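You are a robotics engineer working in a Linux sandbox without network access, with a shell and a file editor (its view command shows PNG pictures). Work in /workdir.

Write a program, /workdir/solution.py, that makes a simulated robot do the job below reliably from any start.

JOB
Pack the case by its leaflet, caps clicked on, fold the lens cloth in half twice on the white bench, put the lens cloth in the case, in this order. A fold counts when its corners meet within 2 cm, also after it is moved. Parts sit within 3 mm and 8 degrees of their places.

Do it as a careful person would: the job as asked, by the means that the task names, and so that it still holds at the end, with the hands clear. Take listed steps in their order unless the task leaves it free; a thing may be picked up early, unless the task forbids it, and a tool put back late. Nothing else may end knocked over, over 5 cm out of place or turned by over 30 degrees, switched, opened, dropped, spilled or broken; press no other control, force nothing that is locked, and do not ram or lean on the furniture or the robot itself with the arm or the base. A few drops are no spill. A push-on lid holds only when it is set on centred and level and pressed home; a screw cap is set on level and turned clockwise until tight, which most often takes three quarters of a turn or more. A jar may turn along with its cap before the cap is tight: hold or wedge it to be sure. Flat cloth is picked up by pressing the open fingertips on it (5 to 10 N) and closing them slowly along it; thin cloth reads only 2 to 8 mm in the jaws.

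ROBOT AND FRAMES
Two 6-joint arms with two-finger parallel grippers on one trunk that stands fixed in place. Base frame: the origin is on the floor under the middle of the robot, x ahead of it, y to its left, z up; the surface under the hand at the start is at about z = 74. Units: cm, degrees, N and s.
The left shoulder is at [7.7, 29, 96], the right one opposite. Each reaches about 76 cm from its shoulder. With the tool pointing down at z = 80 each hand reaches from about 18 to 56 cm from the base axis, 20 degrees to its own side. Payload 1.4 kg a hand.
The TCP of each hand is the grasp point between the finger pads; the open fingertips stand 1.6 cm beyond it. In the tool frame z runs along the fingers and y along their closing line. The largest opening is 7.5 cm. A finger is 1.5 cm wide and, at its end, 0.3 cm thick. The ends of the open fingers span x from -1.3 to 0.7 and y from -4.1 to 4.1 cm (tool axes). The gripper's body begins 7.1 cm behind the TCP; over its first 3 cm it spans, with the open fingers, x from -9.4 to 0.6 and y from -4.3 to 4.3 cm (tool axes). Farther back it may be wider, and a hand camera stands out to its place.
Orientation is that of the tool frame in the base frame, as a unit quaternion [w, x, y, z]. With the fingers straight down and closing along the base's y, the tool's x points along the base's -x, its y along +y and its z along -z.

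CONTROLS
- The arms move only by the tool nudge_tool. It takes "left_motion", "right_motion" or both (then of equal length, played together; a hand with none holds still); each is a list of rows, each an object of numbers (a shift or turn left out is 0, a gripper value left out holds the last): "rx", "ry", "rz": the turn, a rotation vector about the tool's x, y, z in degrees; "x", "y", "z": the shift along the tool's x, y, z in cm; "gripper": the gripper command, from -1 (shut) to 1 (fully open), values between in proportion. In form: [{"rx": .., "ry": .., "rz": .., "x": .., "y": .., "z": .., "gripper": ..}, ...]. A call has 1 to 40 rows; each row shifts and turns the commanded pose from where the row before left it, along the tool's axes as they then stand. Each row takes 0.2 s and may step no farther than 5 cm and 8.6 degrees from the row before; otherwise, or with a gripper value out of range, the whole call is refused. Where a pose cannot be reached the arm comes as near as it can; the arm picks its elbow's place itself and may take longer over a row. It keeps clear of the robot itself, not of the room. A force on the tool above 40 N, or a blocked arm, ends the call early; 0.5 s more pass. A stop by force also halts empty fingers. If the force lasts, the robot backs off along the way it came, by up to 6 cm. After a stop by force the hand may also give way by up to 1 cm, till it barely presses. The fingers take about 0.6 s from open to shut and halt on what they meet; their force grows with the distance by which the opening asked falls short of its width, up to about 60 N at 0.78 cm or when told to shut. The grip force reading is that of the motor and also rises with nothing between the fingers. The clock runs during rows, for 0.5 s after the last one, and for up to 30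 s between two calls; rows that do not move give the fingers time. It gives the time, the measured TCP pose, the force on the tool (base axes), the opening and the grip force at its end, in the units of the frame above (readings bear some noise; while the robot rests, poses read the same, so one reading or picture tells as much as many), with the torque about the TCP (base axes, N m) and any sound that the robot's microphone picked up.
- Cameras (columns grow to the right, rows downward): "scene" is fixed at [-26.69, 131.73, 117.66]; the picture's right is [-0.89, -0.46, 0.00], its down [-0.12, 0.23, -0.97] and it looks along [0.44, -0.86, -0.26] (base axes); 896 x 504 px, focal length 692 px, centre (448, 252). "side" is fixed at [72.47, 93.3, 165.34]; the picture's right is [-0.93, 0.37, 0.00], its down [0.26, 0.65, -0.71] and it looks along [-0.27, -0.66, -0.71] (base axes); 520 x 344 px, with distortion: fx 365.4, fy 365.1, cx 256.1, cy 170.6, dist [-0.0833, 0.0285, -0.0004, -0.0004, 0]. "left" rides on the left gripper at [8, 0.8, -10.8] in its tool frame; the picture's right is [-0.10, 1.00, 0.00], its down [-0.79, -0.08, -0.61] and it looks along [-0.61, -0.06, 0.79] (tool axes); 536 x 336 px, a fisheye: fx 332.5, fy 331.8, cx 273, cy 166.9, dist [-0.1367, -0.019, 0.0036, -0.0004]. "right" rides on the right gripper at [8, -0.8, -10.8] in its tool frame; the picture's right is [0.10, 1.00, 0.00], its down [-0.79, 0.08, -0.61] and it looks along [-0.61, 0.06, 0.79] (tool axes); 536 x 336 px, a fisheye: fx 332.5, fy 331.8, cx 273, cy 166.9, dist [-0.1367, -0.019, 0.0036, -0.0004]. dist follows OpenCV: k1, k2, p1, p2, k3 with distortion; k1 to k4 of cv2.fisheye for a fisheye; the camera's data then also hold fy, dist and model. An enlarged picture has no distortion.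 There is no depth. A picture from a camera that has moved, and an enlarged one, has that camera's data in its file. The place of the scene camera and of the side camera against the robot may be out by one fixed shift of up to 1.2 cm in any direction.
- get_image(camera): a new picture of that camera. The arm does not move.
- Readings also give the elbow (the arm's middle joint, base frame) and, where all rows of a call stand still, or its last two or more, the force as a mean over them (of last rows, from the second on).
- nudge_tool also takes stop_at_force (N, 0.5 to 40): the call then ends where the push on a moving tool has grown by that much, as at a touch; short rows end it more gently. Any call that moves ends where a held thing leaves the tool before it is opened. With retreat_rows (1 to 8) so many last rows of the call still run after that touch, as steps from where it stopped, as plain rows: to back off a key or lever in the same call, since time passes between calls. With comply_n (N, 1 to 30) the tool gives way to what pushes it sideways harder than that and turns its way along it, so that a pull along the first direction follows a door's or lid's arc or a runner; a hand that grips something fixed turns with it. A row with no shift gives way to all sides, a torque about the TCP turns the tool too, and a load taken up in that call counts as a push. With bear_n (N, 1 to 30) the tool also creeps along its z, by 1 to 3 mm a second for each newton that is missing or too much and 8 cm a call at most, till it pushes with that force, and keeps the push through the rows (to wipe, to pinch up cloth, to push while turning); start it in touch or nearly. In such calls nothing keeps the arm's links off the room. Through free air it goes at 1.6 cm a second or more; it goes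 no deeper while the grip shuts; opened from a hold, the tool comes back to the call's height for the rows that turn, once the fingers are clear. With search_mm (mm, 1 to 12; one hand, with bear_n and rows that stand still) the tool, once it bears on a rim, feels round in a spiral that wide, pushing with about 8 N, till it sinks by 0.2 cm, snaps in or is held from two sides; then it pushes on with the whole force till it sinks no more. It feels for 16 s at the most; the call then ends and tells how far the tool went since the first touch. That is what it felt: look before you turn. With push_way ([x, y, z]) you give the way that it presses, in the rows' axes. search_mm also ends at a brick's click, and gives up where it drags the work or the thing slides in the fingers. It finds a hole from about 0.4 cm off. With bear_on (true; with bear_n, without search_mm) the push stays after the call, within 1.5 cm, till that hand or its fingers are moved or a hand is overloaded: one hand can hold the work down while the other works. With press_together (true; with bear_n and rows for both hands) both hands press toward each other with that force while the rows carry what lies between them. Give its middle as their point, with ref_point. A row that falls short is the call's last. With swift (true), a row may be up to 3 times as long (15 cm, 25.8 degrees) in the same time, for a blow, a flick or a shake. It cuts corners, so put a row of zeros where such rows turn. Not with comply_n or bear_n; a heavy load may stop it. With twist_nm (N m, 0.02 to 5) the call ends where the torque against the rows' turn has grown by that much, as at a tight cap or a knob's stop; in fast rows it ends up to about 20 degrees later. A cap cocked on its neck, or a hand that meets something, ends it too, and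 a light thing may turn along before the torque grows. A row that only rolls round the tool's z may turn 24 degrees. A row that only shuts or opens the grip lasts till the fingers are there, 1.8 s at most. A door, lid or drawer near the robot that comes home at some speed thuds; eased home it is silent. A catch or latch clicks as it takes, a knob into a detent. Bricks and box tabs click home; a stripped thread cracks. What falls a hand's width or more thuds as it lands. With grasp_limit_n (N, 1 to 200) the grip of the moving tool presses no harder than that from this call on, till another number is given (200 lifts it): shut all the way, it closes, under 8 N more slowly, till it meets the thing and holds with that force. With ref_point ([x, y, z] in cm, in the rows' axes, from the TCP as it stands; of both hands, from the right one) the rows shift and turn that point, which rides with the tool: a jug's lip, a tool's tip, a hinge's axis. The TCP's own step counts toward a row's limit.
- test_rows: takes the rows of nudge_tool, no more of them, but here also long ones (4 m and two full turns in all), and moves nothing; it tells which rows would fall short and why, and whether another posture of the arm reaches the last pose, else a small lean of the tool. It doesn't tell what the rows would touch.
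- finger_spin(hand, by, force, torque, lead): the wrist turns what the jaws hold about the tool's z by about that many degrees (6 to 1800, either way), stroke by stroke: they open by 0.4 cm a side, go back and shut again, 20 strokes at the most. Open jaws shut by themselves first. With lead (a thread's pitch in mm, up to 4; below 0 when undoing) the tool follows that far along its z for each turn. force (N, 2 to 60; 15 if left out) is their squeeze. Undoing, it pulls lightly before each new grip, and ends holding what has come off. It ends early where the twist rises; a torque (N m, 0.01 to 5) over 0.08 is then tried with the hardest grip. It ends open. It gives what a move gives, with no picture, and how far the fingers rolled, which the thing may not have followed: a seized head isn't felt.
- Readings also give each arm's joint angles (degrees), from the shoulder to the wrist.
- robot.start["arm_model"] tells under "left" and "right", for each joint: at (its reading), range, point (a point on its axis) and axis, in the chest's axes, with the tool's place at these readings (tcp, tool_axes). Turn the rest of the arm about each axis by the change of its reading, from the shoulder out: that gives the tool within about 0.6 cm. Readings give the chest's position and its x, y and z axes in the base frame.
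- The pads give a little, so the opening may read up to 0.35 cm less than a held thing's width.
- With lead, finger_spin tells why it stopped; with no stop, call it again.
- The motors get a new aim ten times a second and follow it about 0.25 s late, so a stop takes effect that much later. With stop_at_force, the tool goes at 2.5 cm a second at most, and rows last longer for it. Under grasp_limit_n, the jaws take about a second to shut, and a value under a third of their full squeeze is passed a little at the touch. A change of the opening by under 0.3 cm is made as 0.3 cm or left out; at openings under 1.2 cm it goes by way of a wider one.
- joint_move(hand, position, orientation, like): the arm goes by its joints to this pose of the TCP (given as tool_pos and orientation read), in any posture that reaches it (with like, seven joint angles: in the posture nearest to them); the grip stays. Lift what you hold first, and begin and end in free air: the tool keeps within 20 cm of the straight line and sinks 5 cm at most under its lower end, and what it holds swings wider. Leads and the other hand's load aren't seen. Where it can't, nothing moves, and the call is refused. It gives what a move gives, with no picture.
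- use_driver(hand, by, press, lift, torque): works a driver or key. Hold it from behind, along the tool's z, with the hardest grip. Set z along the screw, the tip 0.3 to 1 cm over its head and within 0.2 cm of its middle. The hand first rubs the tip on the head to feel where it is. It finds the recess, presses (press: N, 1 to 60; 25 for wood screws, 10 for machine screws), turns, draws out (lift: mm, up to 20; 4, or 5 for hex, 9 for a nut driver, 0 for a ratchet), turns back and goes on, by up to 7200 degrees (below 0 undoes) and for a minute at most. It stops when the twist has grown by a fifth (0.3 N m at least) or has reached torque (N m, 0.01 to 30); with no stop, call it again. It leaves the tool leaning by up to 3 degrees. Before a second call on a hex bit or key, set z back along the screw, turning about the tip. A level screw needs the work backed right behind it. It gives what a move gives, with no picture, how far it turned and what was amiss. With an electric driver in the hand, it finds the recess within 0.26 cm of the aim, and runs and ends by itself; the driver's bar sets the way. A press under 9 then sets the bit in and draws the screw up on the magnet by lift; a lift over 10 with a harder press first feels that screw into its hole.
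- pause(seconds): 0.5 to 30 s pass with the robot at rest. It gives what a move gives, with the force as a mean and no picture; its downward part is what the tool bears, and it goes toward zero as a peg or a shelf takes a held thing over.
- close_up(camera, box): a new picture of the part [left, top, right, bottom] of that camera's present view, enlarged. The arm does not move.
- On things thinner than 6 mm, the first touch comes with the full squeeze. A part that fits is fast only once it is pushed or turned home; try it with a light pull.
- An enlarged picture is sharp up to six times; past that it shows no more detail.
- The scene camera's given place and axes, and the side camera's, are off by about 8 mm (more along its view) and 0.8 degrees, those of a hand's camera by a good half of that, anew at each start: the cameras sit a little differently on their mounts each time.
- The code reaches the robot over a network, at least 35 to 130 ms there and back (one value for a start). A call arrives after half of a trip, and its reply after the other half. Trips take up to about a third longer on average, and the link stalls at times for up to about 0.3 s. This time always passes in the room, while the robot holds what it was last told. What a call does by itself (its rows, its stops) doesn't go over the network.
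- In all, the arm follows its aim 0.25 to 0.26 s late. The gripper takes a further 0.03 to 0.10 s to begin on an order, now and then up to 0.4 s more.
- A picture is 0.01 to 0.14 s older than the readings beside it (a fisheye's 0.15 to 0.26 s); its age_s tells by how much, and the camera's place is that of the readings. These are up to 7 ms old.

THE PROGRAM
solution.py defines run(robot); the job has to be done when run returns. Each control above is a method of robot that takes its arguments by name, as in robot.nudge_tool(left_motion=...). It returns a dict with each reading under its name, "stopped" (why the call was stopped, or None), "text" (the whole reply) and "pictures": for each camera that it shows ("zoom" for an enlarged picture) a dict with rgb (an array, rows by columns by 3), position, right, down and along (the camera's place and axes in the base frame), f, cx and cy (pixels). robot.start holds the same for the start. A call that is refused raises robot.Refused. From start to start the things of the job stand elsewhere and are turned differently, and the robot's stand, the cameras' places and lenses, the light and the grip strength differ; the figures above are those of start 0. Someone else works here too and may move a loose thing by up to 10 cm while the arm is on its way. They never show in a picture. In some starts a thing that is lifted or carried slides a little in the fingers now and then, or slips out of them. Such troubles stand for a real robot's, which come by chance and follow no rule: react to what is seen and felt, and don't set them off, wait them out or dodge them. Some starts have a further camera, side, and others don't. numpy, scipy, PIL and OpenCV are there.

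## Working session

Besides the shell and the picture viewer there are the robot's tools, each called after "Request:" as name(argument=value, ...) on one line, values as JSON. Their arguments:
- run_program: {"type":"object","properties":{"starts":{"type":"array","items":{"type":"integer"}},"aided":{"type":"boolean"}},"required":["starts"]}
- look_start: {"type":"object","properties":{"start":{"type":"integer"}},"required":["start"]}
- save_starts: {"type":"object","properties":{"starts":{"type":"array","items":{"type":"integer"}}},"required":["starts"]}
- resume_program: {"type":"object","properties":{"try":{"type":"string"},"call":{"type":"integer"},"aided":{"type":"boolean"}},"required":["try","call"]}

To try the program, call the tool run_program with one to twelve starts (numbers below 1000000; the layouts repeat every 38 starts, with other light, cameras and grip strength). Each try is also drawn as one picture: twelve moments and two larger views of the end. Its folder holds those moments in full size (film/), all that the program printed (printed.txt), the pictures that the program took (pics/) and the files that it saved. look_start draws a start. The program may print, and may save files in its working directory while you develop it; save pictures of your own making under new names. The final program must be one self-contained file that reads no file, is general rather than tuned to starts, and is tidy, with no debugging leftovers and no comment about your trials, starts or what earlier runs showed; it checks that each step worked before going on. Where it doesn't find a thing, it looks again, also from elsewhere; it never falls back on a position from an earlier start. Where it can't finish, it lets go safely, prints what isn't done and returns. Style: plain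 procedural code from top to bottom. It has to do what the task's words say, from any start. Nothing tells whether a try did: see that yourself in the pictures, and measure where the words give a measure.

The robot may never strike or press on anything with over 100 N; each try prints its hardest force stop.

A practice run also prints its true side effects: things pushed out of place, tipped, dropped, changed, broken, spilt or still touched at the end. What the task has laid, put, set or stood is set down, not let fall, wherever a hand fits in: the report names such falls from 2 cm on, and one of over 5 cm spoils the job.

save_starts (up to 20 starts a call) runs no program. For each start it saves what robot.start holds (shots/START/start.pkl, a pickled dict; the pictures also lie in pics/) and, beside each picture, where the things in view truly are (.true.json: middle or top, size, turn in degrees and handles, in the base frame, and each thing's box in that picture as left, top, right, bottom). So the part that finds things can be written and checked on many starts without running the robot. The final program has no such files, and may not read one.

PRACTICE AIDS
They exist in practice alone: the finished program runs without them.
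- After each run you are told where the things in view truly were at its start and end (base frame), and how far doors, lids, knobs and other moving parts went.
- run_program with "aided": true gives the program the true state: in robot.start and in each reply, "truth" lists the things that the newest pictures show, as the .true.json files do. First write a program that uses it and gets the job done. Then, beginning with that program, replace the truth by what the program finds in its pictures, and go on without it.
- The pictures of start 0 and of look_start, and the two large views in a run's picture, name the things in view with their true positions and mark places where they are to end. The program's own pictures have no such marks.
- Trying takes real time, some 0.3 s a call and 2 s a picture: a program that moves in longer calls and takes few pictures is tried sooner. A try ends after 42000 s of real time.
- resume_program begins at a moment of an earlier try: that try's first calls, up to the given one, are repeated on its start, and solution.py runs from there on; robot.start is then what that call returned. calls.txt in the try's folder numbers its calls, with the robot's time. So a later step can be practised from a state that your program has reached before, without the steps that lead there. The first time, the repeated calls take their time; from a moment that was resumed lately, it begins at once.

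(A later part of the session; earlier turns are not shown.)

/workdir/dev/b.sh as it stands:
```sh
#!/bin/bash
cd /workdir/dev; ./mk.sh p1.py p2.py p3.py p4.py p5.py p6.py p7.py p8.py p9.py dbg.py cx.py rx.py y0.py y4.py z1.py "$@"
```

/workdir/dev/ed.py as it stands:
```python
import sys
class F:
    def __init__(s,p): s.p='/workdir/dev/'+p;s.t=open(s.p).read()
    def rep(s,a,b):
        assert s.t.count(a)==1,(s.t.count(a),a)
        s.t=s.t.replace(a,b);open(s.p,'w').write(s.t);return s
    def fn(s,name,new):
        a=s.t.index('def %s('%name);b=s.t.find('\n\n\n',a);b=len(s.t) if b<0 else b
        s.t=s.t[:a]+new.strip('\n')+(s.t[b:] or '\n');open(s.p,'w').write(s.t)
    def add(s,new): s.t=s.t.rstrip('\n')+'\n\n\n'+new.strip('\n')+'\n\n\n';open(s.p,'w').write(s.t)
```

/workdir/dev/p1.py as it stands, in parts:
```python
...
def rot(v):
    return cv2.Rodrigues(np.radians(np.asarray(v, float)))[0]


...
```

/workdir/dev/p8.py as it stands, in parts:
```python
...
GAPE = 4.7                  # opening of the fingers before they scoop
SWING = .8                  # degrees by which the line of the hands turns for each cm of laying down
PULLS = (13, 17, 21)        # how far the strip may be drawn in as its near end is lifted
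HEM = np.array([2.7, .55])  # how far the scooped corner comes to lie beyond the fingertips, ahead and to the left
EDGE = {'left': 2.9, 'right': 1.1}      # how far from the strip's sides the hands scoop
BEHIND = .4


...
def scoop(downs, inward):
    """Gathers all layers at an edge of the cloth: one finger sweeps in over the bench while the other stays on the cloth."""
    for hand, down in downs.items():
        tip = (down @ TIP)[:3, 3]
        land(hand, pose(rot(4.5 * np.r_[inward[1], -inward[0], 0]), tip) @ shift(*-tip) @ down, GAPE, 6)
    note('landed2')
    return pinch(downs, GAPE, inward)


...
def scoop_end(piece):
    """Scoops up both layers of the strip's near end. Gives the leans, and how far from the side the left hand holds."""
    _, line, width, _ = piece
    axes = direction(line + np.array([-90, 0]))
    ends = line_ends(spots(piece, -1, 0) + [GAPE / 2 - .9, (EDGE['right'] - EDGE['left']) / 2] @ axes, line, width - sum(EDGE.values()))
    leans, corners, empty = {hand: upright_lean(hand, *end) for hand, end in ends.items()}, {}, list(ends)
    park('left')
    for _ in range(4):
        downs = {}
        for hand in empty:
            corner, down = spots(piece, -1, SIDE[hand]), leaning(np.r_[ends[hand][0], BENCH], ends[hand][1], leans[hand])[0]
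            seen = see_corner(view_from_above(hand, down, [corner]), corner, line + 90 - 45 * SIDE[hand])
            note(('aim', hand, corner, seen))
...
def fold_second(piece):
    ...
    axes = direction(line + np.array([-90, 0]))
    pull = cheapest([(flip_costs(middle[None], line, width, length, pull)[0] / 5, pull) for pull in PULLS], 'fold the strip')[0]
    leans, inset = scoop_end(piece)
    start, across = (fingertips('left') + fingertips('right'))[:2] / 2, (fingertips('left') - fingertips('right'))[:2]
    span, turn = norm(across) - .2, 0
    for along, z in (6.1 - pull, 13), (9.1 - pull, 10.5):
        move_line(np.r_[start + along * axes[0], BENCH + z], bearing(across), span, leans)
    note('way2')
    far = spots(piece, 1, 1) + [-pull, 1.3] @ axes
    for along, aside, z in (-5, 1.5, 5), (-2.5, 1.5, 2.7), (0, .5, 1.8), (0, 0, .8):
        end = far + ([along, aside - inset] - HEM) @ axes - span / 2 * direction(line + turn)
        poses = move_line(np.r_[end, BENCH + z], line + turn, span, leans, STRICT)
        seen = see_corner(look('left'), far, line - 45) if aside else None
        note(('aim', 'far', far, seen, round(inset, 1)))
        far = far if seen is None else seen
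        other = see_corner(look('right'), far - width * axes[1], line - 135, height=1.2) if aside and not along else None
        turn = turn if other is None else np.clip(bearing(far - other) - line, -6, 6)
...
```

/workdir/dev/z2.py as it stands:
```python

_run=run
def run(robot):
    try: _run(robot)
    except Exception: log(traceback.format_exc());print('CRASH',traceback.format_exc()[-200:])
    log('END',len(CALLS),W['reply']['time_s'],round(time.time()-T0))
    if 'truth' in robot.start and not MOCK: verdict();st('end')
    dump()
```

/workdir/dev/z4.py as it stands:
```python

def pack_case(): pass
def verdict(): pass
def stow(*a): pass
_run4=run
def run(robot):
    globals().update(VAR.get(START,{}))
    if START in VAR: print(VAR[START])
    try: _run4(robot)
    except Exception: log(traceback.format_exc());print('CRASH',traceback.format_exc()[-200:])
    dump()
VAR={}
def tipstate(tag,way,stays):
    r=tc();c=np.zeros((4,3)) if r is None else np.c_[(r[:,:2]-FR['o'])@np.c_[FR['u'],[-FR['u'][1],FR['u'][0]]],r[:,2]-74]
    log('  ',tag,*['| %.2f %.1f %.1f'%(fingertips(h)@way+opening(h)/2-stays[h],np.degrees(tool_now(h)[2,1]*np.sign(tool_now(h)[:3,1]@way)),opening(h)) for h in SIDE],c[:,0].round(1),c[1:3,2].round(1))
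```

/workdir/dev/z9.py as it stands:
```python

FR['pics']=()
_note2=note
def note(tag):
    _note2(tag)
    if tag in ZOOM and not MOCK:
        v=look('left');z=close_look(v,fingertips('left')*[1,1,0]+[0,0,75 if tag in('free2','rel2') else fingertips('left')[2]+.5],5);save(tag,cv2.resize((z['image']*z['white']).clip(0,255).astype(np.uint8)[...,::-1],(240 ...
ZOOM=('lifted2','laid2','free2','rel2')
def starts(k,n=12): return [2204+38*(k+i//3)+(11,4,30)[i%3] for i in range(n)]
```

```bash
cd /workdir/dev; python3 - <<'E'
from ed import F
f=F('p8.py')
f.rep("BEHIND = .4\n","BEHIND, STAND, TILT = .4, .9, 4.5\n")
f.rep("[GAPE / 2 - .9, ","[GAPE / 2 - STAND, ")
f.rep("rot(4.5 * np.r_","rot(TILT * np.r_")
f.rep("[-pull, 1.3] @ axes","[-pull, 2.4] @ axes")
f.rep("HEM = np.array([2.7, .55])","HEM = np.array([2.45, .45])")
E
./b.sh z2.py z9.py; timeout 500 python3 mock.py 19; grep -v "^aim\|^gap" /tmp/mock/log.txt | cut -c1-150 | head -12
```

```text
MOCK 19 done 122 calls 314 s sim 60 s real
STAGE PACKED call 34 49.800000000000146 30 None
cost reach the cloth with both hands -0.5
STAGE FLAT call 34 49.800000000000146 31 (array([42.39, 20.78]), 97.12501430511475, 28.199995040893555, 28.19999885559082)
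cost lay down the folded cloth 0.8
cost look at the cloth 0.5
cost look at the cloth 0.5
fold [43.62 14.04] 20 [-12.  25.   0.] [ 0. 15.  0.]
STAGE STRIP call 66 139.0000000000003 46 (array([42. , 18.5]), 110.0, 14.09999942779541, 28.199996948242188)
cost fold the strip 0.5
cost look at the cloth 0.7
cost look at the cloth 0.9
STAGE PACKET call 110 217.3999999999969 53 (array([35.59, 18.72]), 109.9999942779541, 14.09999942779541, 14.099997520446777)
```

```bash
cd /workdir/dev; cat > v.py <<'E'


A=dict(GAPE=5.9,STAND=2.1,TILT=4.0);B=dict(A,SWING=.4)
VAR=dict(zip(starts(18),[A]*6+[B]*6))
if MOCK: globals().update(B)
E
./b.sh z4.py z9.py v.py; timeout 500 python3 mock.py 11; python3 -c "print([2204+38*(18+i//3)+(11,4,30)[i%3] for i in range(12)])"
```

```text
MOCK 11 done 85 calls 215 s sim 52 s real
[2899, 2892, 2918, 2937, 2930, 2956, 2975, 2968, 2994, 3013, 3006, 3032]
```

Request:
run_program(starts=[2899,2892,2918,2937,2930,2956,2975,2968,2994,3013,3006,3032], aided=true)

```text
start 2899: the program ran to its end; ended at 333 s after 148 calls; force stops 0; side effects: none; picture: runs/107_start2899/film.png
truly, at the start (base frame, cm): polish tin middle [38.0, -22.0, 75.6], turned -149.0 degrees; eye loupe middle [39.4, -46.9, 75.8], turned -65.0 degrees; lens brush middle [28.4, -19.5, 77.8], turned 173.0 degrees; dust blower middle [30.0, -39.6, 78.6], turned -156.0 degrees; swab tube middle [38.0, -32.6, 77.5], turned -173.0 degrees; lens cleaner middle [34.2, -14.1, 78.1], turned 105.0 degrees; cleaner cap middle [33.0, -5.1, 75.3], turned 153.0 degrees; swab cap middle [38.8, -6.2, 74.7], turned -56.0 degrees; polish cap middle [29.2, -28.3, 74.6], turned 79.0 degrees; lens cloth middle [51.2, 20.3, 74.0], its own corners [[39.4, 37.3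, 74.1], [34.4, 9.7, 74.1], [62.2, 4.1, 74.1], [67.3, 31.7, 74.1]], 100% lying open; white bench top [59.0, -6.5, 74.0], turned -90.0 degrees; case top [53.0, -30.9, 74.5], turned -90.0 degrees; blue case middle [53.0, -24.5, 75.2], turned -90.0 degrees
truly, at the end (base frame, cm): polish tin middle [38.0, -22.0, 75.6], turned -149.0 degrees; eye loupe middle [39.4, -46.9, 75.8], turned -65.0 degrees; lens brush middle [28.4, -19.5, 77.8], turned 173.0 degrees; dust blower middle [30.0, -39.6, 78.6], turned -156.0 degrees; swab tube middle [38.0, -32.6, 77.5], turned -173.0 degrees; lens cleaner middle [34.2, -14.1, 78.1], turned 105.0 degrees; cleaner cap middle [33.0, -5.1, 75.3], turned 153.0 degrees; swab cap middle [38.8, -6.2, 74.7], turned -56.0 degrees; polish cap middle [29.2, -28.3, 74.6], turned 79.0 degrees; lens cloth middle [37.1, 15.0, 74.4], its own corners [[40.1, 24.0, 74.2], [40.7, 24.2, 75.3], [39.9, 23.9, 75.5], [39.9, 22.9, 74.1]], 28% lying open; white bench top [59.0, -6.5, 74.0], turned -90.0 degrees; case top [53.0, -30.9, 74.5], turned -90.0 degrees; lamp hood middle [47.5, 73.0, 76.8], turned -90.0 degrees; spot lens middle [37.5, 76.5, 74.5], turned -90.0 degrees
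{'GAPE': 5.9, 'STAND': 2.1, 'TILT': 4.0}
fold 1 gap 0.4 0.1 shear -0.6 -0.6 rel2 1.9/1.5

start 2892: the program ran to its end; ended at 305 s after 148 calls; force stops 0; side effects: none; picture: runs/107_start2892/film.png
truly, at the start (base frame, cm): polish tin middle [31.2, -34.3, 75.6], turned -82.0 degrees; eye loupe middle [37.9, -22.4, 75.8], turned -93.0 degrees; lens brush middle [37.7, -28.2, 77.8], turned 51.0 degrees; dust blower middle [34.0, -43.2, 78.6], turned 106.0 degrees; swab tube middle [38.0, -8.8, 77.5], turned -84.0 degrees; lens cleaner middle [29.7, -26.4, 78.1], turned -116.0 degrees; cleaner cap middle [36.3, -3.0, 75.3], turned 171.0 degrees; swab cap middle [28.4, -4.0, 74.7], turned -64.0 degrees; polish cap middle [29.4, -19.3, 74.6], turned -78.0 degrees; lens cloth middle [47.6, 25.7, 74.0], its own corners [[33.2, 40.5, 74.1], [32.8, 12.4, 74.1], [61.1, 11.4, 74.1], [61.6, 39.5, 74.1]], 100% lying open; white bench top [59.0, -1.5, 74.0], turned -90.0 degrees; case top [53.0, -25.9, 74.5], turned -90.0 degrees; blue case middle [53.0, -19.5, 75.2], turned -90.0 degrees
truly, at the end (base frame, cm): polish tin middle [31.2, -34.3, 75.6], turned -82.0 degrees; eye loupe middle [37.9, -22.4, 75.8], turned -93.0 degrees; lens brush middle [37.7, -28.2, 77.8], turned 51.0 degrees; dust blower middle [34.0, -43.2, 78.6], turned 106.0 degrees; swab tube middle [38.0, -8.8, 77.5], turned -84.0 degrees; lens cleaner middle [29.7, -26.4, 78.1], turned -116.0 degrees; cleaner cap middle [36.3, -3.0, 75.3], turned 171.0 degrees; swab cap middle [28.4, -4.0, 74.7], turned -64.0 degrees; polish cap middle [29.4, -19.3, 74.6], turned -78.0 degrees; lens cloth middle [41.1, 21.2, 74.5], its own corners [[48.7, 28.2, 74.2], [42.2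, 28.1, 74.8], [44.1, 27.6, 74.4], [47.8, 27.5, 74.1]], 26% lying open; white bench top [59.0, -1.5, 74.0], turned -90.0 degrees; case top [53.0, -25.9, 74.5], turned -90.0 degrees; lamp hood middle [47.5, 78.0, 76.8], turned -90.0 degrees
{'GAPE': 5.9, 'STAND': 2.1, 'TILT': 4.0}
fold 1 gap 0.5 0.0 shear -0.6 -0.5 rel2 6.5/6.5

start 2918: the program ran to its end; ended at 294 s after 143 calls; force stops 0; side effects: none; picture: runs/107_start2918/film.png
truly, at the start (base frame, cm): polish tin middle [40.2, -47.1, 75.6], turned -83.0 degrees; eye loupe middle [38.0, -30.1, 75.8], turned 155.0 degrees; lens brush middle [36.6, -22.4, 77.8], turned -58.0 degrees; dust blower middle [31.2, -43.0, 78.6], turned -77.0 degrees; swab tube middle [24.5, -21.0, 77.5], turned 141.0 degrees; lens cleaner middle [35.8, -13.5, 78.1], turned 143.0 degrees; cleaner cap middle [41.7, -3.5, 75.3], turned -29.0 degrees; swab cap middle [30.8, -3.3, 74.7], turned 1.0 degrees; polish cap middle [30.8, -22.9, 74.6], turned -96.0 degrees; lens cloth middle [46.5, 15.8, 74.0], its own corners [[27.8, 24.5, 74.1], [37.6, -1.7, 74.1], [64.3, 7.4, 74.1], [54.6, 33.8, 74.1]], 100% lying open; white bench top [59.0, -6.5, 74.0], turned -90.0 degrees; case top [53.0, -30.9, 74.5], turned -90.0 degrees; blue case middle [53.0, -24.5, 75.2], turned -90.0 degrees
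truly, at the end (base frame, cm): polish tin middle [40.2, -47.1, 75.6], turned -83.0 degrees; eye loupe middle [38.0, -30.1, 75.8], turned 155.0 degrees; lens brush middle [36.6, -22.4, 77.8], turned -58.0 degrees; dust blower middle [31.2, -43.0, 78.6], turned -77.0 degrees; swab tube middle [24.5, -21.0, 77.5], turned 141.0 degrees; lens cleaner middle [35.8, -13.5, 78.1], turned 143.0 degrees; cleaner cap middle [41.7, -3.5, 75.3], turned -29.0 degrees; swab cap middle [30.8, -3.3, 74.7], turned 1.0 degrees; polish cap middle [30.8, -22.9, 74.6], turned -96.0 degrees; lens cloth middle [37.6, 16.5, 74.4], its own corners [[41.0, 25.0, 74.2], [42.6, 25.1, 74.1], [41.6, 25.2, 75.3], [40.8, 24.4, 74.1]], 28% lying open; white bench top [59.0, -6.5, 74.0], turned -90.0 degrees; case top [53.0, -30.9, 74.5], turned -90.0 degrees; lamp hood middle [47.5, 73.0, 76.8], turned -90.0 degrees; spot lens middle [37.5, 76.5, 74.5], turned -90.0 degrees
{'GAPE': 5.9, 'STAND': 2.1, 'TILT': 4.0}
fold 1 gap -0.1 -0.4 shear -0.5 -0.6 rel2 1.9/1.9

start 2937: the program ran to its end; ended at 326 s after 170 calls; force stops 0; side effects: none; picture: runs/107_start2937/film.png
truly, at the start (base frame, cm): polish tin middle [38.0, -22.0, 75.6], turned -149.0 degrees; eye loupe middle [39.4, -46.9, 75.8], turned -65.0 degrees; lens brush middle [28.4, -19.5, 77.8], turned 173.0 degrees; dust blower middle [30.0, -39.6, 78.6], turned -156.0 degrees; swab tube middle [38.0, -32.6, 77.5], turned -173.0 degrees; lens cleaner middle [34.2, -14.1, 78.1], turned 105.0 degrees; cleaner cap middle [33.0, -5.1, 75.3], turned 153.0 degrees; swab cap middle [38.8, -6.2, 74.7], turned -56.0 degrees; polish cap middle [29.2, -28.3, 74.6], turned 79.0 degrees; lens cloth middle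 [51.2, 20.3, 74.0], its own corners [[39.4, 37.3, 74.1], [34.4, 9.7, 74.1], [62.2, 4.1, 74.1], [67.3, 31.7, 74.1]], 100% lying open; white bench top [59.0, -6.5, 74.0], turned -90.0 degrees; case top [53.0, -30.9, 74.5], turned -90.0 degrees; blue case middle [53.0, -24.5, 75.2], turned -90.0 degrees
truly, at the end (base frame, cm): polish tin middle [38.0, -22.0, 75.6], turned -149.0 degrees; eye loupe middle [39.4, -46.9, 75.8], turned -65.0 degrees; lens brush middle [28.4, -19.5, 77.8], turned 173.0 degrees; dust blower middle [30.0, -39.6, 78.6], turned -156.0 degrees; swab tube middle [38.0, -32.6, 77.5], turned -173.0 degrees; lens cleaner middle [34.2, -14.1, 78.1], turned 105.0 degrees; cleaner cap middle [33.0, -5.1, 75.3], turned 153.0 degrees; swab cap middle [38.8, -6.2, 74.7], turned -56.0 degrees; polish cap middle [29.2, -28.3, 74.6], turned 79.0 degrees; lens cloth middle [34.4, 17.8, 74.4], its own corners [[38.3, 27.2, 74.1], [38.4, 27.0, 74.7], [36.8, 26.2, 74.4], [39.7, 24.7, 74.1]], 27% lying open; white bench top [59.0, -6.5, 74.0], turned -90.0 degrees; case top [53.0, -30.9, 74.5], turned -90.0 degrees; lamp hood middle [47.5, 73.0, 76.8], turned -90.0 degrees; spot lens middle [37.5, 76.5, 74.5], turned -90.0 degrees
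{'GAPE': 5.9, 'STAND': 2.1, 'TILT': 4.0}
fold 1 gap 0.9 -0.2 shear -0.6 -0.5 rel2 3.3/3.3

start 2930: the program ran to its end; ended at 310 s after 143 calls; force stops 0; side effects: none; picture: runs/107_start2930/film.png
truly, at the start (base frame, cm): polish tin middle [31.2, -34.3, 75.6], turned -82.0 degrees; eye loupe middle [37.9, -22.4, 75.8], turned -93.0 degrees; lens brush middle [37.7, -28.2, 77.8], turned 51.0 degrees; dust blower middle [34.0, -43.2, 78.6], turned 106.0 degrees; swab tube middle [38.0, -8.8, 77.5], turned -84.0 degrees; lens cleaner middle [29.7, -26.4, 78.1], turned -116.0 degrees; cleaner cap middle [36.3, -3.0, 75.3], turned 171.0 degrees; swab cap middle [28.4, -4.0, 74.7], turned -64.0 degrees; polish cap middle [29.4, -19.3, 74.6], turned -78.0 degrees; lens cloth middle [47.6, 25.7, 74.0], its own corners [[33.2, 40.5, 74.1], [32.8, 12.4, 74.1], [61.1, 11.4, 74.1], [61.6, 39.5, 74.1]], 100% lying open; white bench top [59.0, -1.5, 74.0], turned -90.0 degrees; case top [53.0, -25.9, 74.5], turned -90.0 degrees; blue case middle [53.0, -19.5, 75.2], turned -90.0 degrees
truly, at the end (base frame, cm): polish tin middle [31.2, -34.3, 75.6], turned -82.0 degrees; eye loupe middle [37.9, -22.4, 75.8], turned -93.0 degrees; lens brush middle [37.7, -28.2, 77.8], turned 51.0 degrees; dust blower middle [34.0, -43.2, 78.6], turned 106.0 degrees; swab tube middle [38.0, -8.8, 77.5], turned -84.0 degrees; lens cleaner middle [29.7, -26.4, 78.1], turned -116.0 degrees; cleaner cap middle [36.3, -3.0, 75.3], turned 171.0 degrees; swab cap middle [28.4, -4.0, 74.7], turned -64.0 degrees; polish cap middle [29.4, -19.3, 74.6], turned -78.0 degrees; lens cloth middle [41.5, 20.9, 74.4], its own corners [[48.3, 27.9, 74.1], [48.7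, 27.2, 75.1], [47.6, 27.7, 75.4], [47.7, 26.9, 74.1]], 28% lying open; white bench top [59.0, -1.5, 74.0], turned -90.0 degrees; case top [53.0, -25.9, 74.5], turned -90.0 degrees; lamp hood middle [47.5, 78.0, 76.8], turned -90.0 degrees
{'GAPE': 5.9, 'STAND': 2.1, 'TILT': 4.0}
fold 1 gap 0.8 0.0 shear -0.4 -0.4 rel2 1.5/1.2

start 2956: the program ran to its end; ended at 323 s after 156 calls; force stops 0; side effects: none; picture: runs/107_start2956/film.png
truly, at the start (base frame, cm): polish tin middle [40.2, -47.1, 75.6], turned -83.0 degrees; eye loupe middle [38.0, -30.1, 75.8], turned 155.0 degrees; lens brush middle [36.6, -22.4, 77.8], turned -58.0 degrees; dust blower middle [31.2, -43.0, 78.6], turned -77.0 degrees; swab tube middle [24.5, -21.0, 77.5], turned 141.0 degrees; lens cleaner middle [35.8, -13.5, 78.1], turned 143.0 degrees; cleaner cap middle [41.7, -3.5, 75.3], turned -29.0 degrees; swab cap middle [30.8, -3.3, 74.7], turned 1.0 degrees; polish cap middle [30.8, -22.9, 74.6], turned -96.0 degrees; lens cloth middle [46.5, 15.8, 74.0], its own corners [[27.8, 24.5, 74.1], [37.6, -1.7, 74.1], [64.3, 7.4, 74.1], [54.6, 33.8, 74.1]], 100% lying open; white bench top [59.0, -6.5, 74.0], turned -90.0 degrees; case top [53.0, -30.9, 74.5], turned -90.0 degrees; blue case middle [53.0, -24.5, 75.2], turned -90.0 degrees
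truly, at the end (base frame, cm): polish tin middle [40.2, -47.1, 75.6], turned -83.0 degrees; eye loupe middle [38.0, -30.1, 75.8], turned 155.0 degrees; lens brush middle [36.6, -22.4, 77.8], turned -58.0 degrees; dust blower middle [31.2, -43.0, 78.6], turned -77.0 degrees; swab tube middle [24.5, -21.0, 77.5], turned 141.0 degrees; lens cleaner middle [35.8, -13.5, 78.1], turned 143.0 degrees; cleaner cap middle [41.7, -3.5, 75.3], turned -29.0 degrees; swab cap middle [30.8, -3.3, 74.7], turned 1.0 degrees; polish cap middle [30.8, -22.9, 74.6], turned -96.0 degrees; lens cloth middle [37.1, 16.3, 74.5], its own corners [[40.7, 25.1, 74.2], [41.8, 24.6, 74.9], [40.5, 24.8, 75.4], [40.5, 24.5, 74.1]], 27% lying open; white bench top [59.0, -6.5, 74.0], turned -90.0 degrees; case top [53.0, -30.9, 74.5], turned -90.0 degrees; lamp hood middle [47.5, 73.0, 76.8], turned -90.0 degrees; spot lens middle [37.5, 76.5, 74.5], turned -90.0 degrees
{'GAPE': 5.9, 'STAND': 2.1, 'TILT': 4.0}
fold 1 gap 0.3 -0.4 shear -0.3 -0.4 rel2 1.5/1.3

start 2975: the program ran to its end; ended at 306 s after 154 calls; force stops 0; side effects: none; picture: runs/107_start2975/film.png
truly, at the start (base frame, cm): polish tin middle [38.0, -22.0, 75.6], turned -149.0 degrees; eye loupe middle [39.4, -46.9, 75.8], turned -65.0 degrees; lens brush middle [28.4, -19.5, 77.8], turned 173.0 degrees; dust blower middle [30.0, -39.6, 78.6], turned -156.0 degrees; swab tube middle [38.0, -32.6, 77.5], turned -173.0 degrees; lens cleaner middle [34.2, -14.1, 78.1], turned 105.0 degrees; cleaner cap middle [33.0, -5.1, 75.3], turned 153.0 degrees; swab cap middle [38.8, -6.2, 74.7], turned -56.0 degrees; polish cap middle [29.2, -28.3, 74.6], turned 79.0 degrees; lens cloth middle [51.2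, 20.3, 74.0], its own corners [[39.4, 37.3, 74.1], [34.4, 9.7, 74.1], [62.2, 4.1, 74.1], [67.3, 31.7, 74.1]], 100% lying open; white bench top [59.0, -6.5, 74.0], turned -90.0 degrees; case top [53.0, -30.9, 74.5], turned -90.0 degrees; blue case middle [53.0, -24.5, 75.2], turned -90.0 degrees
truly, at the end (base frame, cm): polish tin middle [38.0, -22.0, 75.6], turned -149.0 degrees; eye loupe middle [39.4, -46.9, 75.8], turned -65.0 degrees; lens brush middle [28.4, -19.5, 77.8], turned 173.0 degrees; dust blower middle [30.0, -39.6, 78.6], turned -156.0 degrees; swab tube middle [38.0, -32.6, 77.5], turned -173.0 degrees; lens cleaner middle [34.2, -14.1, 78.1], turned 105.0 degrees; cleaner cap middle [33.0, -5.1, 75.3], turned 153.0 degrees; swab cap middle [38.8, -6.2, 74.7], turned -56.0 degrees; polish cap middle [29.2, -28.3, 74.6], turned 79.0 degrees; lens cloth middle [36.5, 13.6, 74.4], its own corners [[41.4, 22.0, 74.1], [42.2, 21.7, 74.4], [40.6, 21.6, 75.3], [40.3, 21.4, 74.1]], 28% lying open; white bench top [59.0, -6.5, 74.0], turned -90.0 degrees; case top [53.0, -30.9, 74.5], turned -90.0 degrees; spot lens middle [37.5, 76.5, 74.5], turned -90.0 degrees
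{'GAPE': 5.9, 'STAND': 2.1, 'TILT': 4.0, 'SWING': 0.4}
fold 1 gap -0.0 0.2 shear -0.7 -0.7 rel2 1.9/1.9

start 2968: the program ran to its end; ended at 311 s after 159 calls; force stops 0; side effects: none; picture: runs/107_start2968/film.png
truly, at the start (base frame, cm): polish tin middle [31.2, -34.3, 75.6], turned -82.0 degrees; eye loupe middle [37.9, -22.4, 75.8], turned -93.0 degrees; lens brush middle [37.7, -28.2, 77.8], turned 51.0 degrees; dust blower middle [34.0, -43.2, 78.6], turned 106.0 degrees; swab tube middle [38.0, -8.8, 77.5], turned -84.0 degrees; lens cleaner middle [29.7, -26.4, 78.1], turned -116.0 degrees; cleaner cap middle [36.3, -3.0, 75.3], turned 171.0 degrees; swab cap middle [28.4, -4.0, 74.7], turned -64.0 degrees; polish cap middle [29.4, -19.3, 74.6], turned -78.0 degrees; lens cloth middle [47.6, 25.7, 74.0], its own corners [[33.2, 40.5, 74.1], [32.8, 12.4, 74.1], [61.1, 11.4, 74.1], [61.6, 39.5, 74.1]], 100% lying open; white bench top [59.0, -1.5, 74.0], turned -90.0 degrees; case top [53.0, -25.9, 74.5], turned -90.0 degrees; blue case middle [53.0, -19.5, 75.2], turned -90.0 degrees
truly, at the end (base frame, cm): polish tin middle [31.2, -34.3, 75.6], turned -82.0 degrees; eye loupe middle [37.9, -22.4, 75.8], turned -93.0 degrees; lens brush middle [37.7, -28.2, 77.8], turned 51.0 degrees; dust blower middle [34.0, -43.2, 78.6], turned 106.0 degrees; swab tube middle [38.0, -8.8, 77.5], turned -84.0 degrees; lens cleaner middle [29.7, -26.4, 78.1], turned -116.0 degrees; cleaner cap middle [36.3, -3.0, 75.3], turned 171.0 degrees; swab cap middle [28.4, -4.0, 74.7], turned -64.0 degrees; polish cap middle [29.4, -19.3, 74.6], turned -78.0 degrees; lens cloth middle [37.9, 18.3, 74.4], its own corners [[40.8, 27.1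, 74.1], [41.1, 26.7, 74.9], [41.1, 26.6, 75.3], [39.9, 25.7, 74.0]], 29% lying open; white bench top [59.0, -1.5, 74.0], turned -90.0 degrees; case top [53.0, -25.9, 74.5], turned -90.0 degrees; lamp hood middle [47.5, 78.0, 76.8], turned -90.0 degrees
{'GAPE': 5.9, 'STAND': 2.1, 'TILT': 4.0, 'SWING': 0.4}
fold 1 gap 0.7 1.7 shear -1.8 -1.7 rel2 2.0/1.7

start 2994: the program ran to its end; ended at 298 s after 146 calls; force stops 0; side effects: none; picture: runs/107_start2994/film.png
truly, at the start (base frame, cm): polish tin middle [40.2, -47.1, 75.6], turned -83.0 degrees; eye loupe middle [38.0, -30.1, 75.8], turned 155.0 degrees; lens brush middle [36.6, -22.4, 77.8], turned -58.0 degrees; dust blower middle [31.2, -43.0, 78.6], turned -77.0 degrees; swab tube middle [24.5, -21.0, 77.5], turned 141.0 degrees; lens cleaner middle [35.8, -13.5, 78.1], turned 143.0 degrees; cleaner cap middle [41.7, -3.5, 75.3], turned -29.0 degrees; swab cap middle [30.8, -3.3, 74.7], turned 1.0 degrees; polish cap middle [30.8, -22.9, 74.6], turned -96.0 degrees; lens cloth middle [46.5, 15.8, 74.0], its own corners [[27.8, 24.5, 74.1], [37.6, -1.7, 74.1], [64.3, 7.4, 74.1], [54.6, 33.8, 74.1]], 100% lying open; white bench top [59.0, -6.5, 74.0], turned -90.0 degrees; case top [53.0, -30.9, 74.5], turned -90.0 degrees; blue case middle [53.0, -24.5, 75.2], turned -90.0 degrees
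truly, at the end (base frame, cm): polish tin middle [40.2, -47.1, 75.6], turned -83.0 degrees; eye loupe middle [38.0, -30.1, 75.8], turned 155.0 degrees; lens brush middle [36.6, -22.4, 77.8], turned -58.0 degrees; dust blower middle [31.2, -43.0, 78.6], turned -77.0 degrees; swab tube middle [24.5, -21.0, 77.5], turned 141.0 degrees; lens cleaner middle [35.8, -13.5, 78.1], turned 143.0 degrees; cleaner cap middle [41.7, -3.5, 75.3], turned -29.0 degrees; swab cap middle [30.8, -3.3, 74.7], turned 1.0 degrees; polish cap middle [30.8, -22.9, 74.6], turned -96.0 degrees; lens cloth middle [42.4, 13.9, 74.4], its own corners [[48.5, 20.8, 74.1], [50.1, 20.5, 74.8], [49.0, 20.7, 75.2], [47.7, 20.6, 74.1]], 29% lying open; white bench top [59.0, -6.5, 74.0], turned -90.0 degrees; case top [53.0, -30.9, 74.5], turned -90.0 degrees; lamp hood middle [47.5, 73.0, 76.8], turned -90.0 degrees; spot lens middle [37.5, 76.5, 74.5], turned -90.0 degrees
{'GAPE': 5.9, 'STAND': 2.1, 'TILT': 4.0, 'SWING': 0.4}
fold 1 gap -0.2 -0.4 shear -0.6 -0.7 rel2 2.5/2.4

start 3013: the program ran to its end; ended at 300 s after 148 calls; force stops 0; side effects: none; picture: runs/107_start3013/film.png
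truly, at the start (base frame, cm): polish tin middle [38.0, -22.0, 75.6], turned -149.0 degrees; eye loupe middle [39.4, -46.9, 75.8], turned -65.0 degrees; lens brush middle [28.4, -19.5, 77.8], turned 173.0 degrees; dust blower middle [30.0, -39.6, 78.6], turned -156.0 degrees; swab tube middle [38.0, -32.6, 77.5], turned -173.0 degrees; lens cleaner middle [34.2, -14.1, 78.1], turned 105.0 degrees; cleaner cap middle [33.0, -5.1, 75.3], turned 153.0 degrees; swab cap middle [38.8, -6.2, 74.7], turned -56.0 degrees; polish cap middle [29.2, -28.3, 74.6], turned 79.0 degrees; lens cloth middle [51.2, 20.3, 74.0], its own corners [[39.4, 37.3, 74.1], [34.4, 9.7, 74.1], [62.2, 4.1, 74.1], [67.3, 31.7, 74.1]], 100% lying open; white bench top [59.0, -6.5, 74.0], turned -90.0 degrees; case top [53.0, -30.9, 74.5], turned -90.0 degrees; blue case middle [53.0, -24.5, 75.2], turned -90.0 degrees
truly, at the end (base frame, cm): polish tin middle [38.0, -22.0, 75.6], turned -149.0 degrees; eye loupe middle [39.4, -46.9, 75.8], turned -65.0 degrees; lens brush middle [28.4, -19.5, 77.8], turned 173.0 degrees; dust blower middle [30.0, -39.6, 78.6], turned -156.0 degrees; swab tube middle [38.0, -32.6, 77.5], turned -173.0 degrees; lens cleaner middle [34.2, -14.1, 78.1], turned 105.0 degrees; cleaner cap middle [33.0, -5.1, 75.3], turned 153.0 degrees; swab cap middle [38.8, -6.2, 74.7], turned -56.0 degrees; polish cap middle [29.2, -28.3, 74.6], turned 79.0 degrees; lens cloth middle [36.4, 14.3, 74.4], its own corners [[41.1, 22.7, 74.1], [42.3, 22.0, 74.3], [40.7, 22.2, 75.4], [40.0, 22.0, 74.1]], 29% lying open; white bench top [59.0, -6.5, 74.0], turned -90.0 degrees; case top [53.0, -30.9, 74.5], turned -90.0 degrees; lamp hood middle [47.5, 73.0, 76.8], turned -90.0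 degrees; spot lens middle [37.5, 76.5, 74.5], turned -90.0 degrees
{'GAPE': 5.9, 'STAND': 2.1, 'TILT': 4.0, 'SWING': 0.4}
fold 1 gap 0.3 0.2 shear -0.7 -0.7 rel2 2.3/2.3

start 3006: the program ran to its end; ended at 306 s after 141 calls; force stops 0; side effects: none; picture: runs/107_start3006/film.png
truly, at the start (base frame, cm): polish tin middle [31.2, -34.3, 75.6], turned -82.0 degrees; eye loupe middle [37.9, -22.4, 75.8], turned -93.0 degrees; lens brush middle [37.7, -28.2, 77.8], turned 51.0 degrees; dust blower middle [34.0, -43.2, 78.6], turned 106.0 degrees; swab tube middle [38.0, -8.8, 77.5], turned -84.0 degrees; lens cleaner middle [29.7, -26.4, 78.1], turned -116.0 degrees; cleaner cap middle [36.3, -3.0, 75.3], turned 171.0 degrees; swab cap middle [28.4, -4.0, 74.7], turned -64.0 degrees; polish cap middle [29.4, -19.3, 74.6], turned -78.0 degrees; lens cloth middle [47.6, 25.7, 74.0], its own corners [[33.2, 40.5, 74.1], [32.8, 12.4, 74.1], [61.1, 11.4, 74.1], [61.6, 39.5, 74.1]], 100% lying open; white bench top [59.0, -1.5, 74.0], turned -90.0 degrees; case top [53.0, -25.9, 74.5], turned -90.0 degrees; blue case middle [53.0, -19.5, 75.2], turned -90.0 degrees
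truly, at the end (base frame, cm): polish tin middle [31.2, -34.3, 75.6], turned -82.0 degrees; eye loupe middle [37.9, -22.4, 75.8], turned -93.0 degrees; lens brush middle [37.7, -28.2, 77.8], turned 51.0 degrees; dust blower middle [34.0, -43.2, 78.6], turned 106.0 degrees; swab tube middle [38.0, -8.8, 77.5], turned -84.0 degrees; lens cleaner middle [29.7, -26.4, 78.1], turned -116.0 degrees; cleaner cap middle [36.3, -3.0, 75.3], turned 171.0 degrees; swab cap middle [28.4, -4.0, 74.7], turned -64.0 degrees; polish cap middle [28.0, -13.4, 74.6], turned -78.0 degrees; lens cloth middle [36.5, 18.6, 74.4], its own corners [[40.2, 27.5, 74.2], [41.2, 27.3, 75.1], [40.1, 27.1, 75.3], [39.8, 26.5, 74.1]], 28% lying open; white bench top [59.0, -1.5, 74.0], turned -90.0 degrees; case top [53.0, -25.9, 74.5], turned -90.0 degrees; lamp hood middle [47.5, 78.0, 76.8], turned -90.0 degrees
{'GAPE': 5.9, 'STAND': 2.1, 'TILT': 4.0, 'SWING': 0.4}
fold 1 gap 0.7 0.1 shear -0.5 -0.4 rel2 1.9/1.6

start 3032: the program ran to its end; ended at 314 s after 149 calls; force stops 0; side effects: none; picture: runs/107_start3032/film.png
truly, at the start (base frame, cm): polish tin middle [40.2, -47.1, 75.6], turned -83.0 degrees; eye loupe middle [38.0, -30.1, 75.8], turned 155.0 degrees; lens brush middle [36.6, -22.4, 77.8], turned -58.0 degrees; dust blower middle [31.2, -43.0, 78.6], turned -77.0 degrees; swab tube middle [24.5, -21.0, 77.5], turned 141.0 degrees; lens cleaner middle [35.8, -13.5, 78.1], turned 143.0 degrees; cleaner cap middle [41.7, -3.5, 75.3], turned -29.0 degrees; swab cap middle [30.8, -3.3, 74.7], turned 1.0 degrees; polish cap middle [30.8, -22.9, 74.6], turned -96.0 degrees; lens cloth middle [46.5, 15.8, 74.0], its own corners [[27.8, 24.5,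 74.1], [37.6, -1.7, 74.1], [64.3, 7.4, 74.1], [54.6, 33.8, 74.1]], 100% lying open; white bench top [59.0, -6.5, 74.0], turned -90.0 degrees; case top [53.0, -30.9, 74.5], turned -90.0 degrees; blue case middle [53.0, -24.5, 75.2], turned -90.0 degrees
truly, at the end (base frame, cm): polish tin middle [40.2, -47.1, 75.6], turned -83.0 degrees; eye loupe middle [38.0, -30.1, 75.8], turned 155.0 degrees; lens brush middle [36.6, -22.4, 77.8], turned -58.0 degrees; dust blower middle [31.2, -43.0, 78.6], turned -77.0 degrees; swab tube middle [24.5, -21.0, 77.5], turned 141.0 degrees; lens cleaner middle [35.8, -13.5, 78.1], turned 143.0 degrees; cleaner cap middle [41.7, -3.5, 75.3], turned -29.0 degrees; swab cap middle [30.8, -3.3, 74.7], turned 1.0 degrees; polish cap middle [30.8, -22.9, 74.6], turned -96.0 degrees; lens cloth middle [42.4, 14.1, 74.4], its own corners [[48.7, 21.1, 74.2], [49.5, 21.2, 74.9], [48.4, 21.3, 75.3], [48.0, 20.6, 74.1]], 29% lying open; white bench top [59.0, -6.5, 74.0], turned -90.0 degrees; case top [53.0, -30.9, 74.5], turned -90.0 degrees; lamp hood middle [47.5, 73.0, 76.8], turned -90.0 degrees; spot lens middle [37.5, 76.5, 74.5], turned -90.0 degrees
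{'GAPE': 5.9, 'STAND': 2.1, 'TILT': 4.0, 'SWING': 0.4}
fold 1 gap -0.1 -0.3 shear -0.5 -0.6 rel2 1.8/1.6
```

```bash
cd /workdir/dev; ls; wc -l p?.py; cat v.py; cat b.sh; cat fin.py
```

```text
b.sh
b2.py
bak1
bak2
bay.py
bc.py
bc2.py
c0.py
cal.pkl
cl.py
cn.py
cr.py
cx.py
dbg.py
dp.py
dup.py
e.py
e1.py
e2.py
e3.py
e4.py
e5.py
ed.py
f1.py
f2.py
f3.py
feas.py
feas2.py
fin.py
fl.py
fs.py
g1.py
g2.py
gp.py
k1.py
last.sh
lay.py
lib0.py
log.txt
lv.py
ly.py
ly2.py
ly3.py
mk.sh
mock.py
mont.py
mv.py
mv2.py
nip.py
off.py
old1
p1.py
p2.py
p3.py
p3_v13.py
p4.py
p5.py
p6.py
p7.py
p7_v4.py
p7_v5.py
p7_v6.py
p8.py
p8_old.py
p8_sfold.py
p8_v10.py
p8_v11.py
p8_v12.py
p8_v13.py
p8_v2.py
p8_v3.py
p8_v4.py
p8_v5.py
p8_v6.py
p8_v7.py
p8_v8.py
p8_v9.py
p9.py
pa.py
pf.py
pg.py
ph.py
pv.py
queue.txt
r1.py
r2.py
rg.py
rim.py
rt.py
rx.py
sc.py
sg.py
sh.py
sight.pkl
sight2.pkl
sq
stg.py
stops.py
summ.py
sv.py
sw.py
sw2.py
t1.py
t10.py
t11.py
t12.py
t13.py
t14.py
t15.py
t16.py
t17.py
t18.py
t19.py
t2.py
t20.py
t21.py
t22.py
t23.py
t24.py
t25.py
t26.py
t27.py
t28.py
t29.py
t3.py
t30.py
t31.py
t32.py
t33.py
t34.py
t35.py
t36.py
t4.py
t40.py
t41.py
t42.py
t5.py
t50.py
t51.py
t52.py
t53.py
t6.py
t60.py
t61.py
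t62.py
t63.py
t64.py
t7.py
t70.py
t71.py
t72.py
t73.py
t74.py
t75.py
t76.py
t8.py
t80.py
t81.py
t82.py
t83.py
t9.py
t90.py
t91.py
t92.py
tr.py
tv.py
un.py
v.py
v1.py
v2.py
v3.py
va2.py
var.py
vis0.py
vw.py
x1.py
x10.py
x11.py
x12.py
x13.py
x14.py
x15.py
x16.py
x17.py
x18.py
x19.py
x2.py
x20.py
x21.py
x22.py
x23.py
x24.py
x25.py
x26.py
x27.py
x28.py
x29.py
x3.py
x30.py
x31.py
x32.py
x4.py
x40.py
x41.py
x5.py
x50.py
x51.py
x52.py
x6.py
x60.py
x7.py
x8.py
x9.py
y0.py
y1.py
y2.py
y3.py
y4.py
z1.py
z2.py
z3.py
z4.py
z5.py
z6.py
z7.py
z8.py
z9.py
zm.py
zs
zv.py
   207 p1.py
   256 p2.py
   300 p3.py
   313 p4.py
    87 p5.py
   359 p6.py
   117 p7.py
   532 p8.py
    66 p9.py
    17 pa.py
    13 pf.py
    16 pg.py
    13 ph.py
    17 pv.py
  2313 total


A=dict(GAPE=5.9,STAND=2.1,TILT=4.0);B=dict(A,SWING=.4)
VAR=dict(zip(starts(18),[A]*6+[B]*6))
if MOCK: globals().update(B)
#!/bin/bash
cd /workdir/dev; ./mk.sh p1.py p2.py p3.py p4.py p5.py p6.py p7.py p8.py p9.py dbg.py cx.py rx.py y0.py y4.py z1.py "$@"
"""builds the final solution.py"""
import re,py_compile
t=''.join(open(f'/workdir/dev/p{i}.py').read().strip('\n')+'\n\n\n' for i in range(1,10)).rstrip('\n')+'\n'
t=''.join(l for l in t.splitlines(True) if not re.search(r'\bnote\(',l))
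open('/workdir/solution.py','w').write(t);py_compile.compile('/workdir/solution.py',doraise=True)
print(t.count('\n'),'lines; longest',max(map(len,t.split('\n'))))
```

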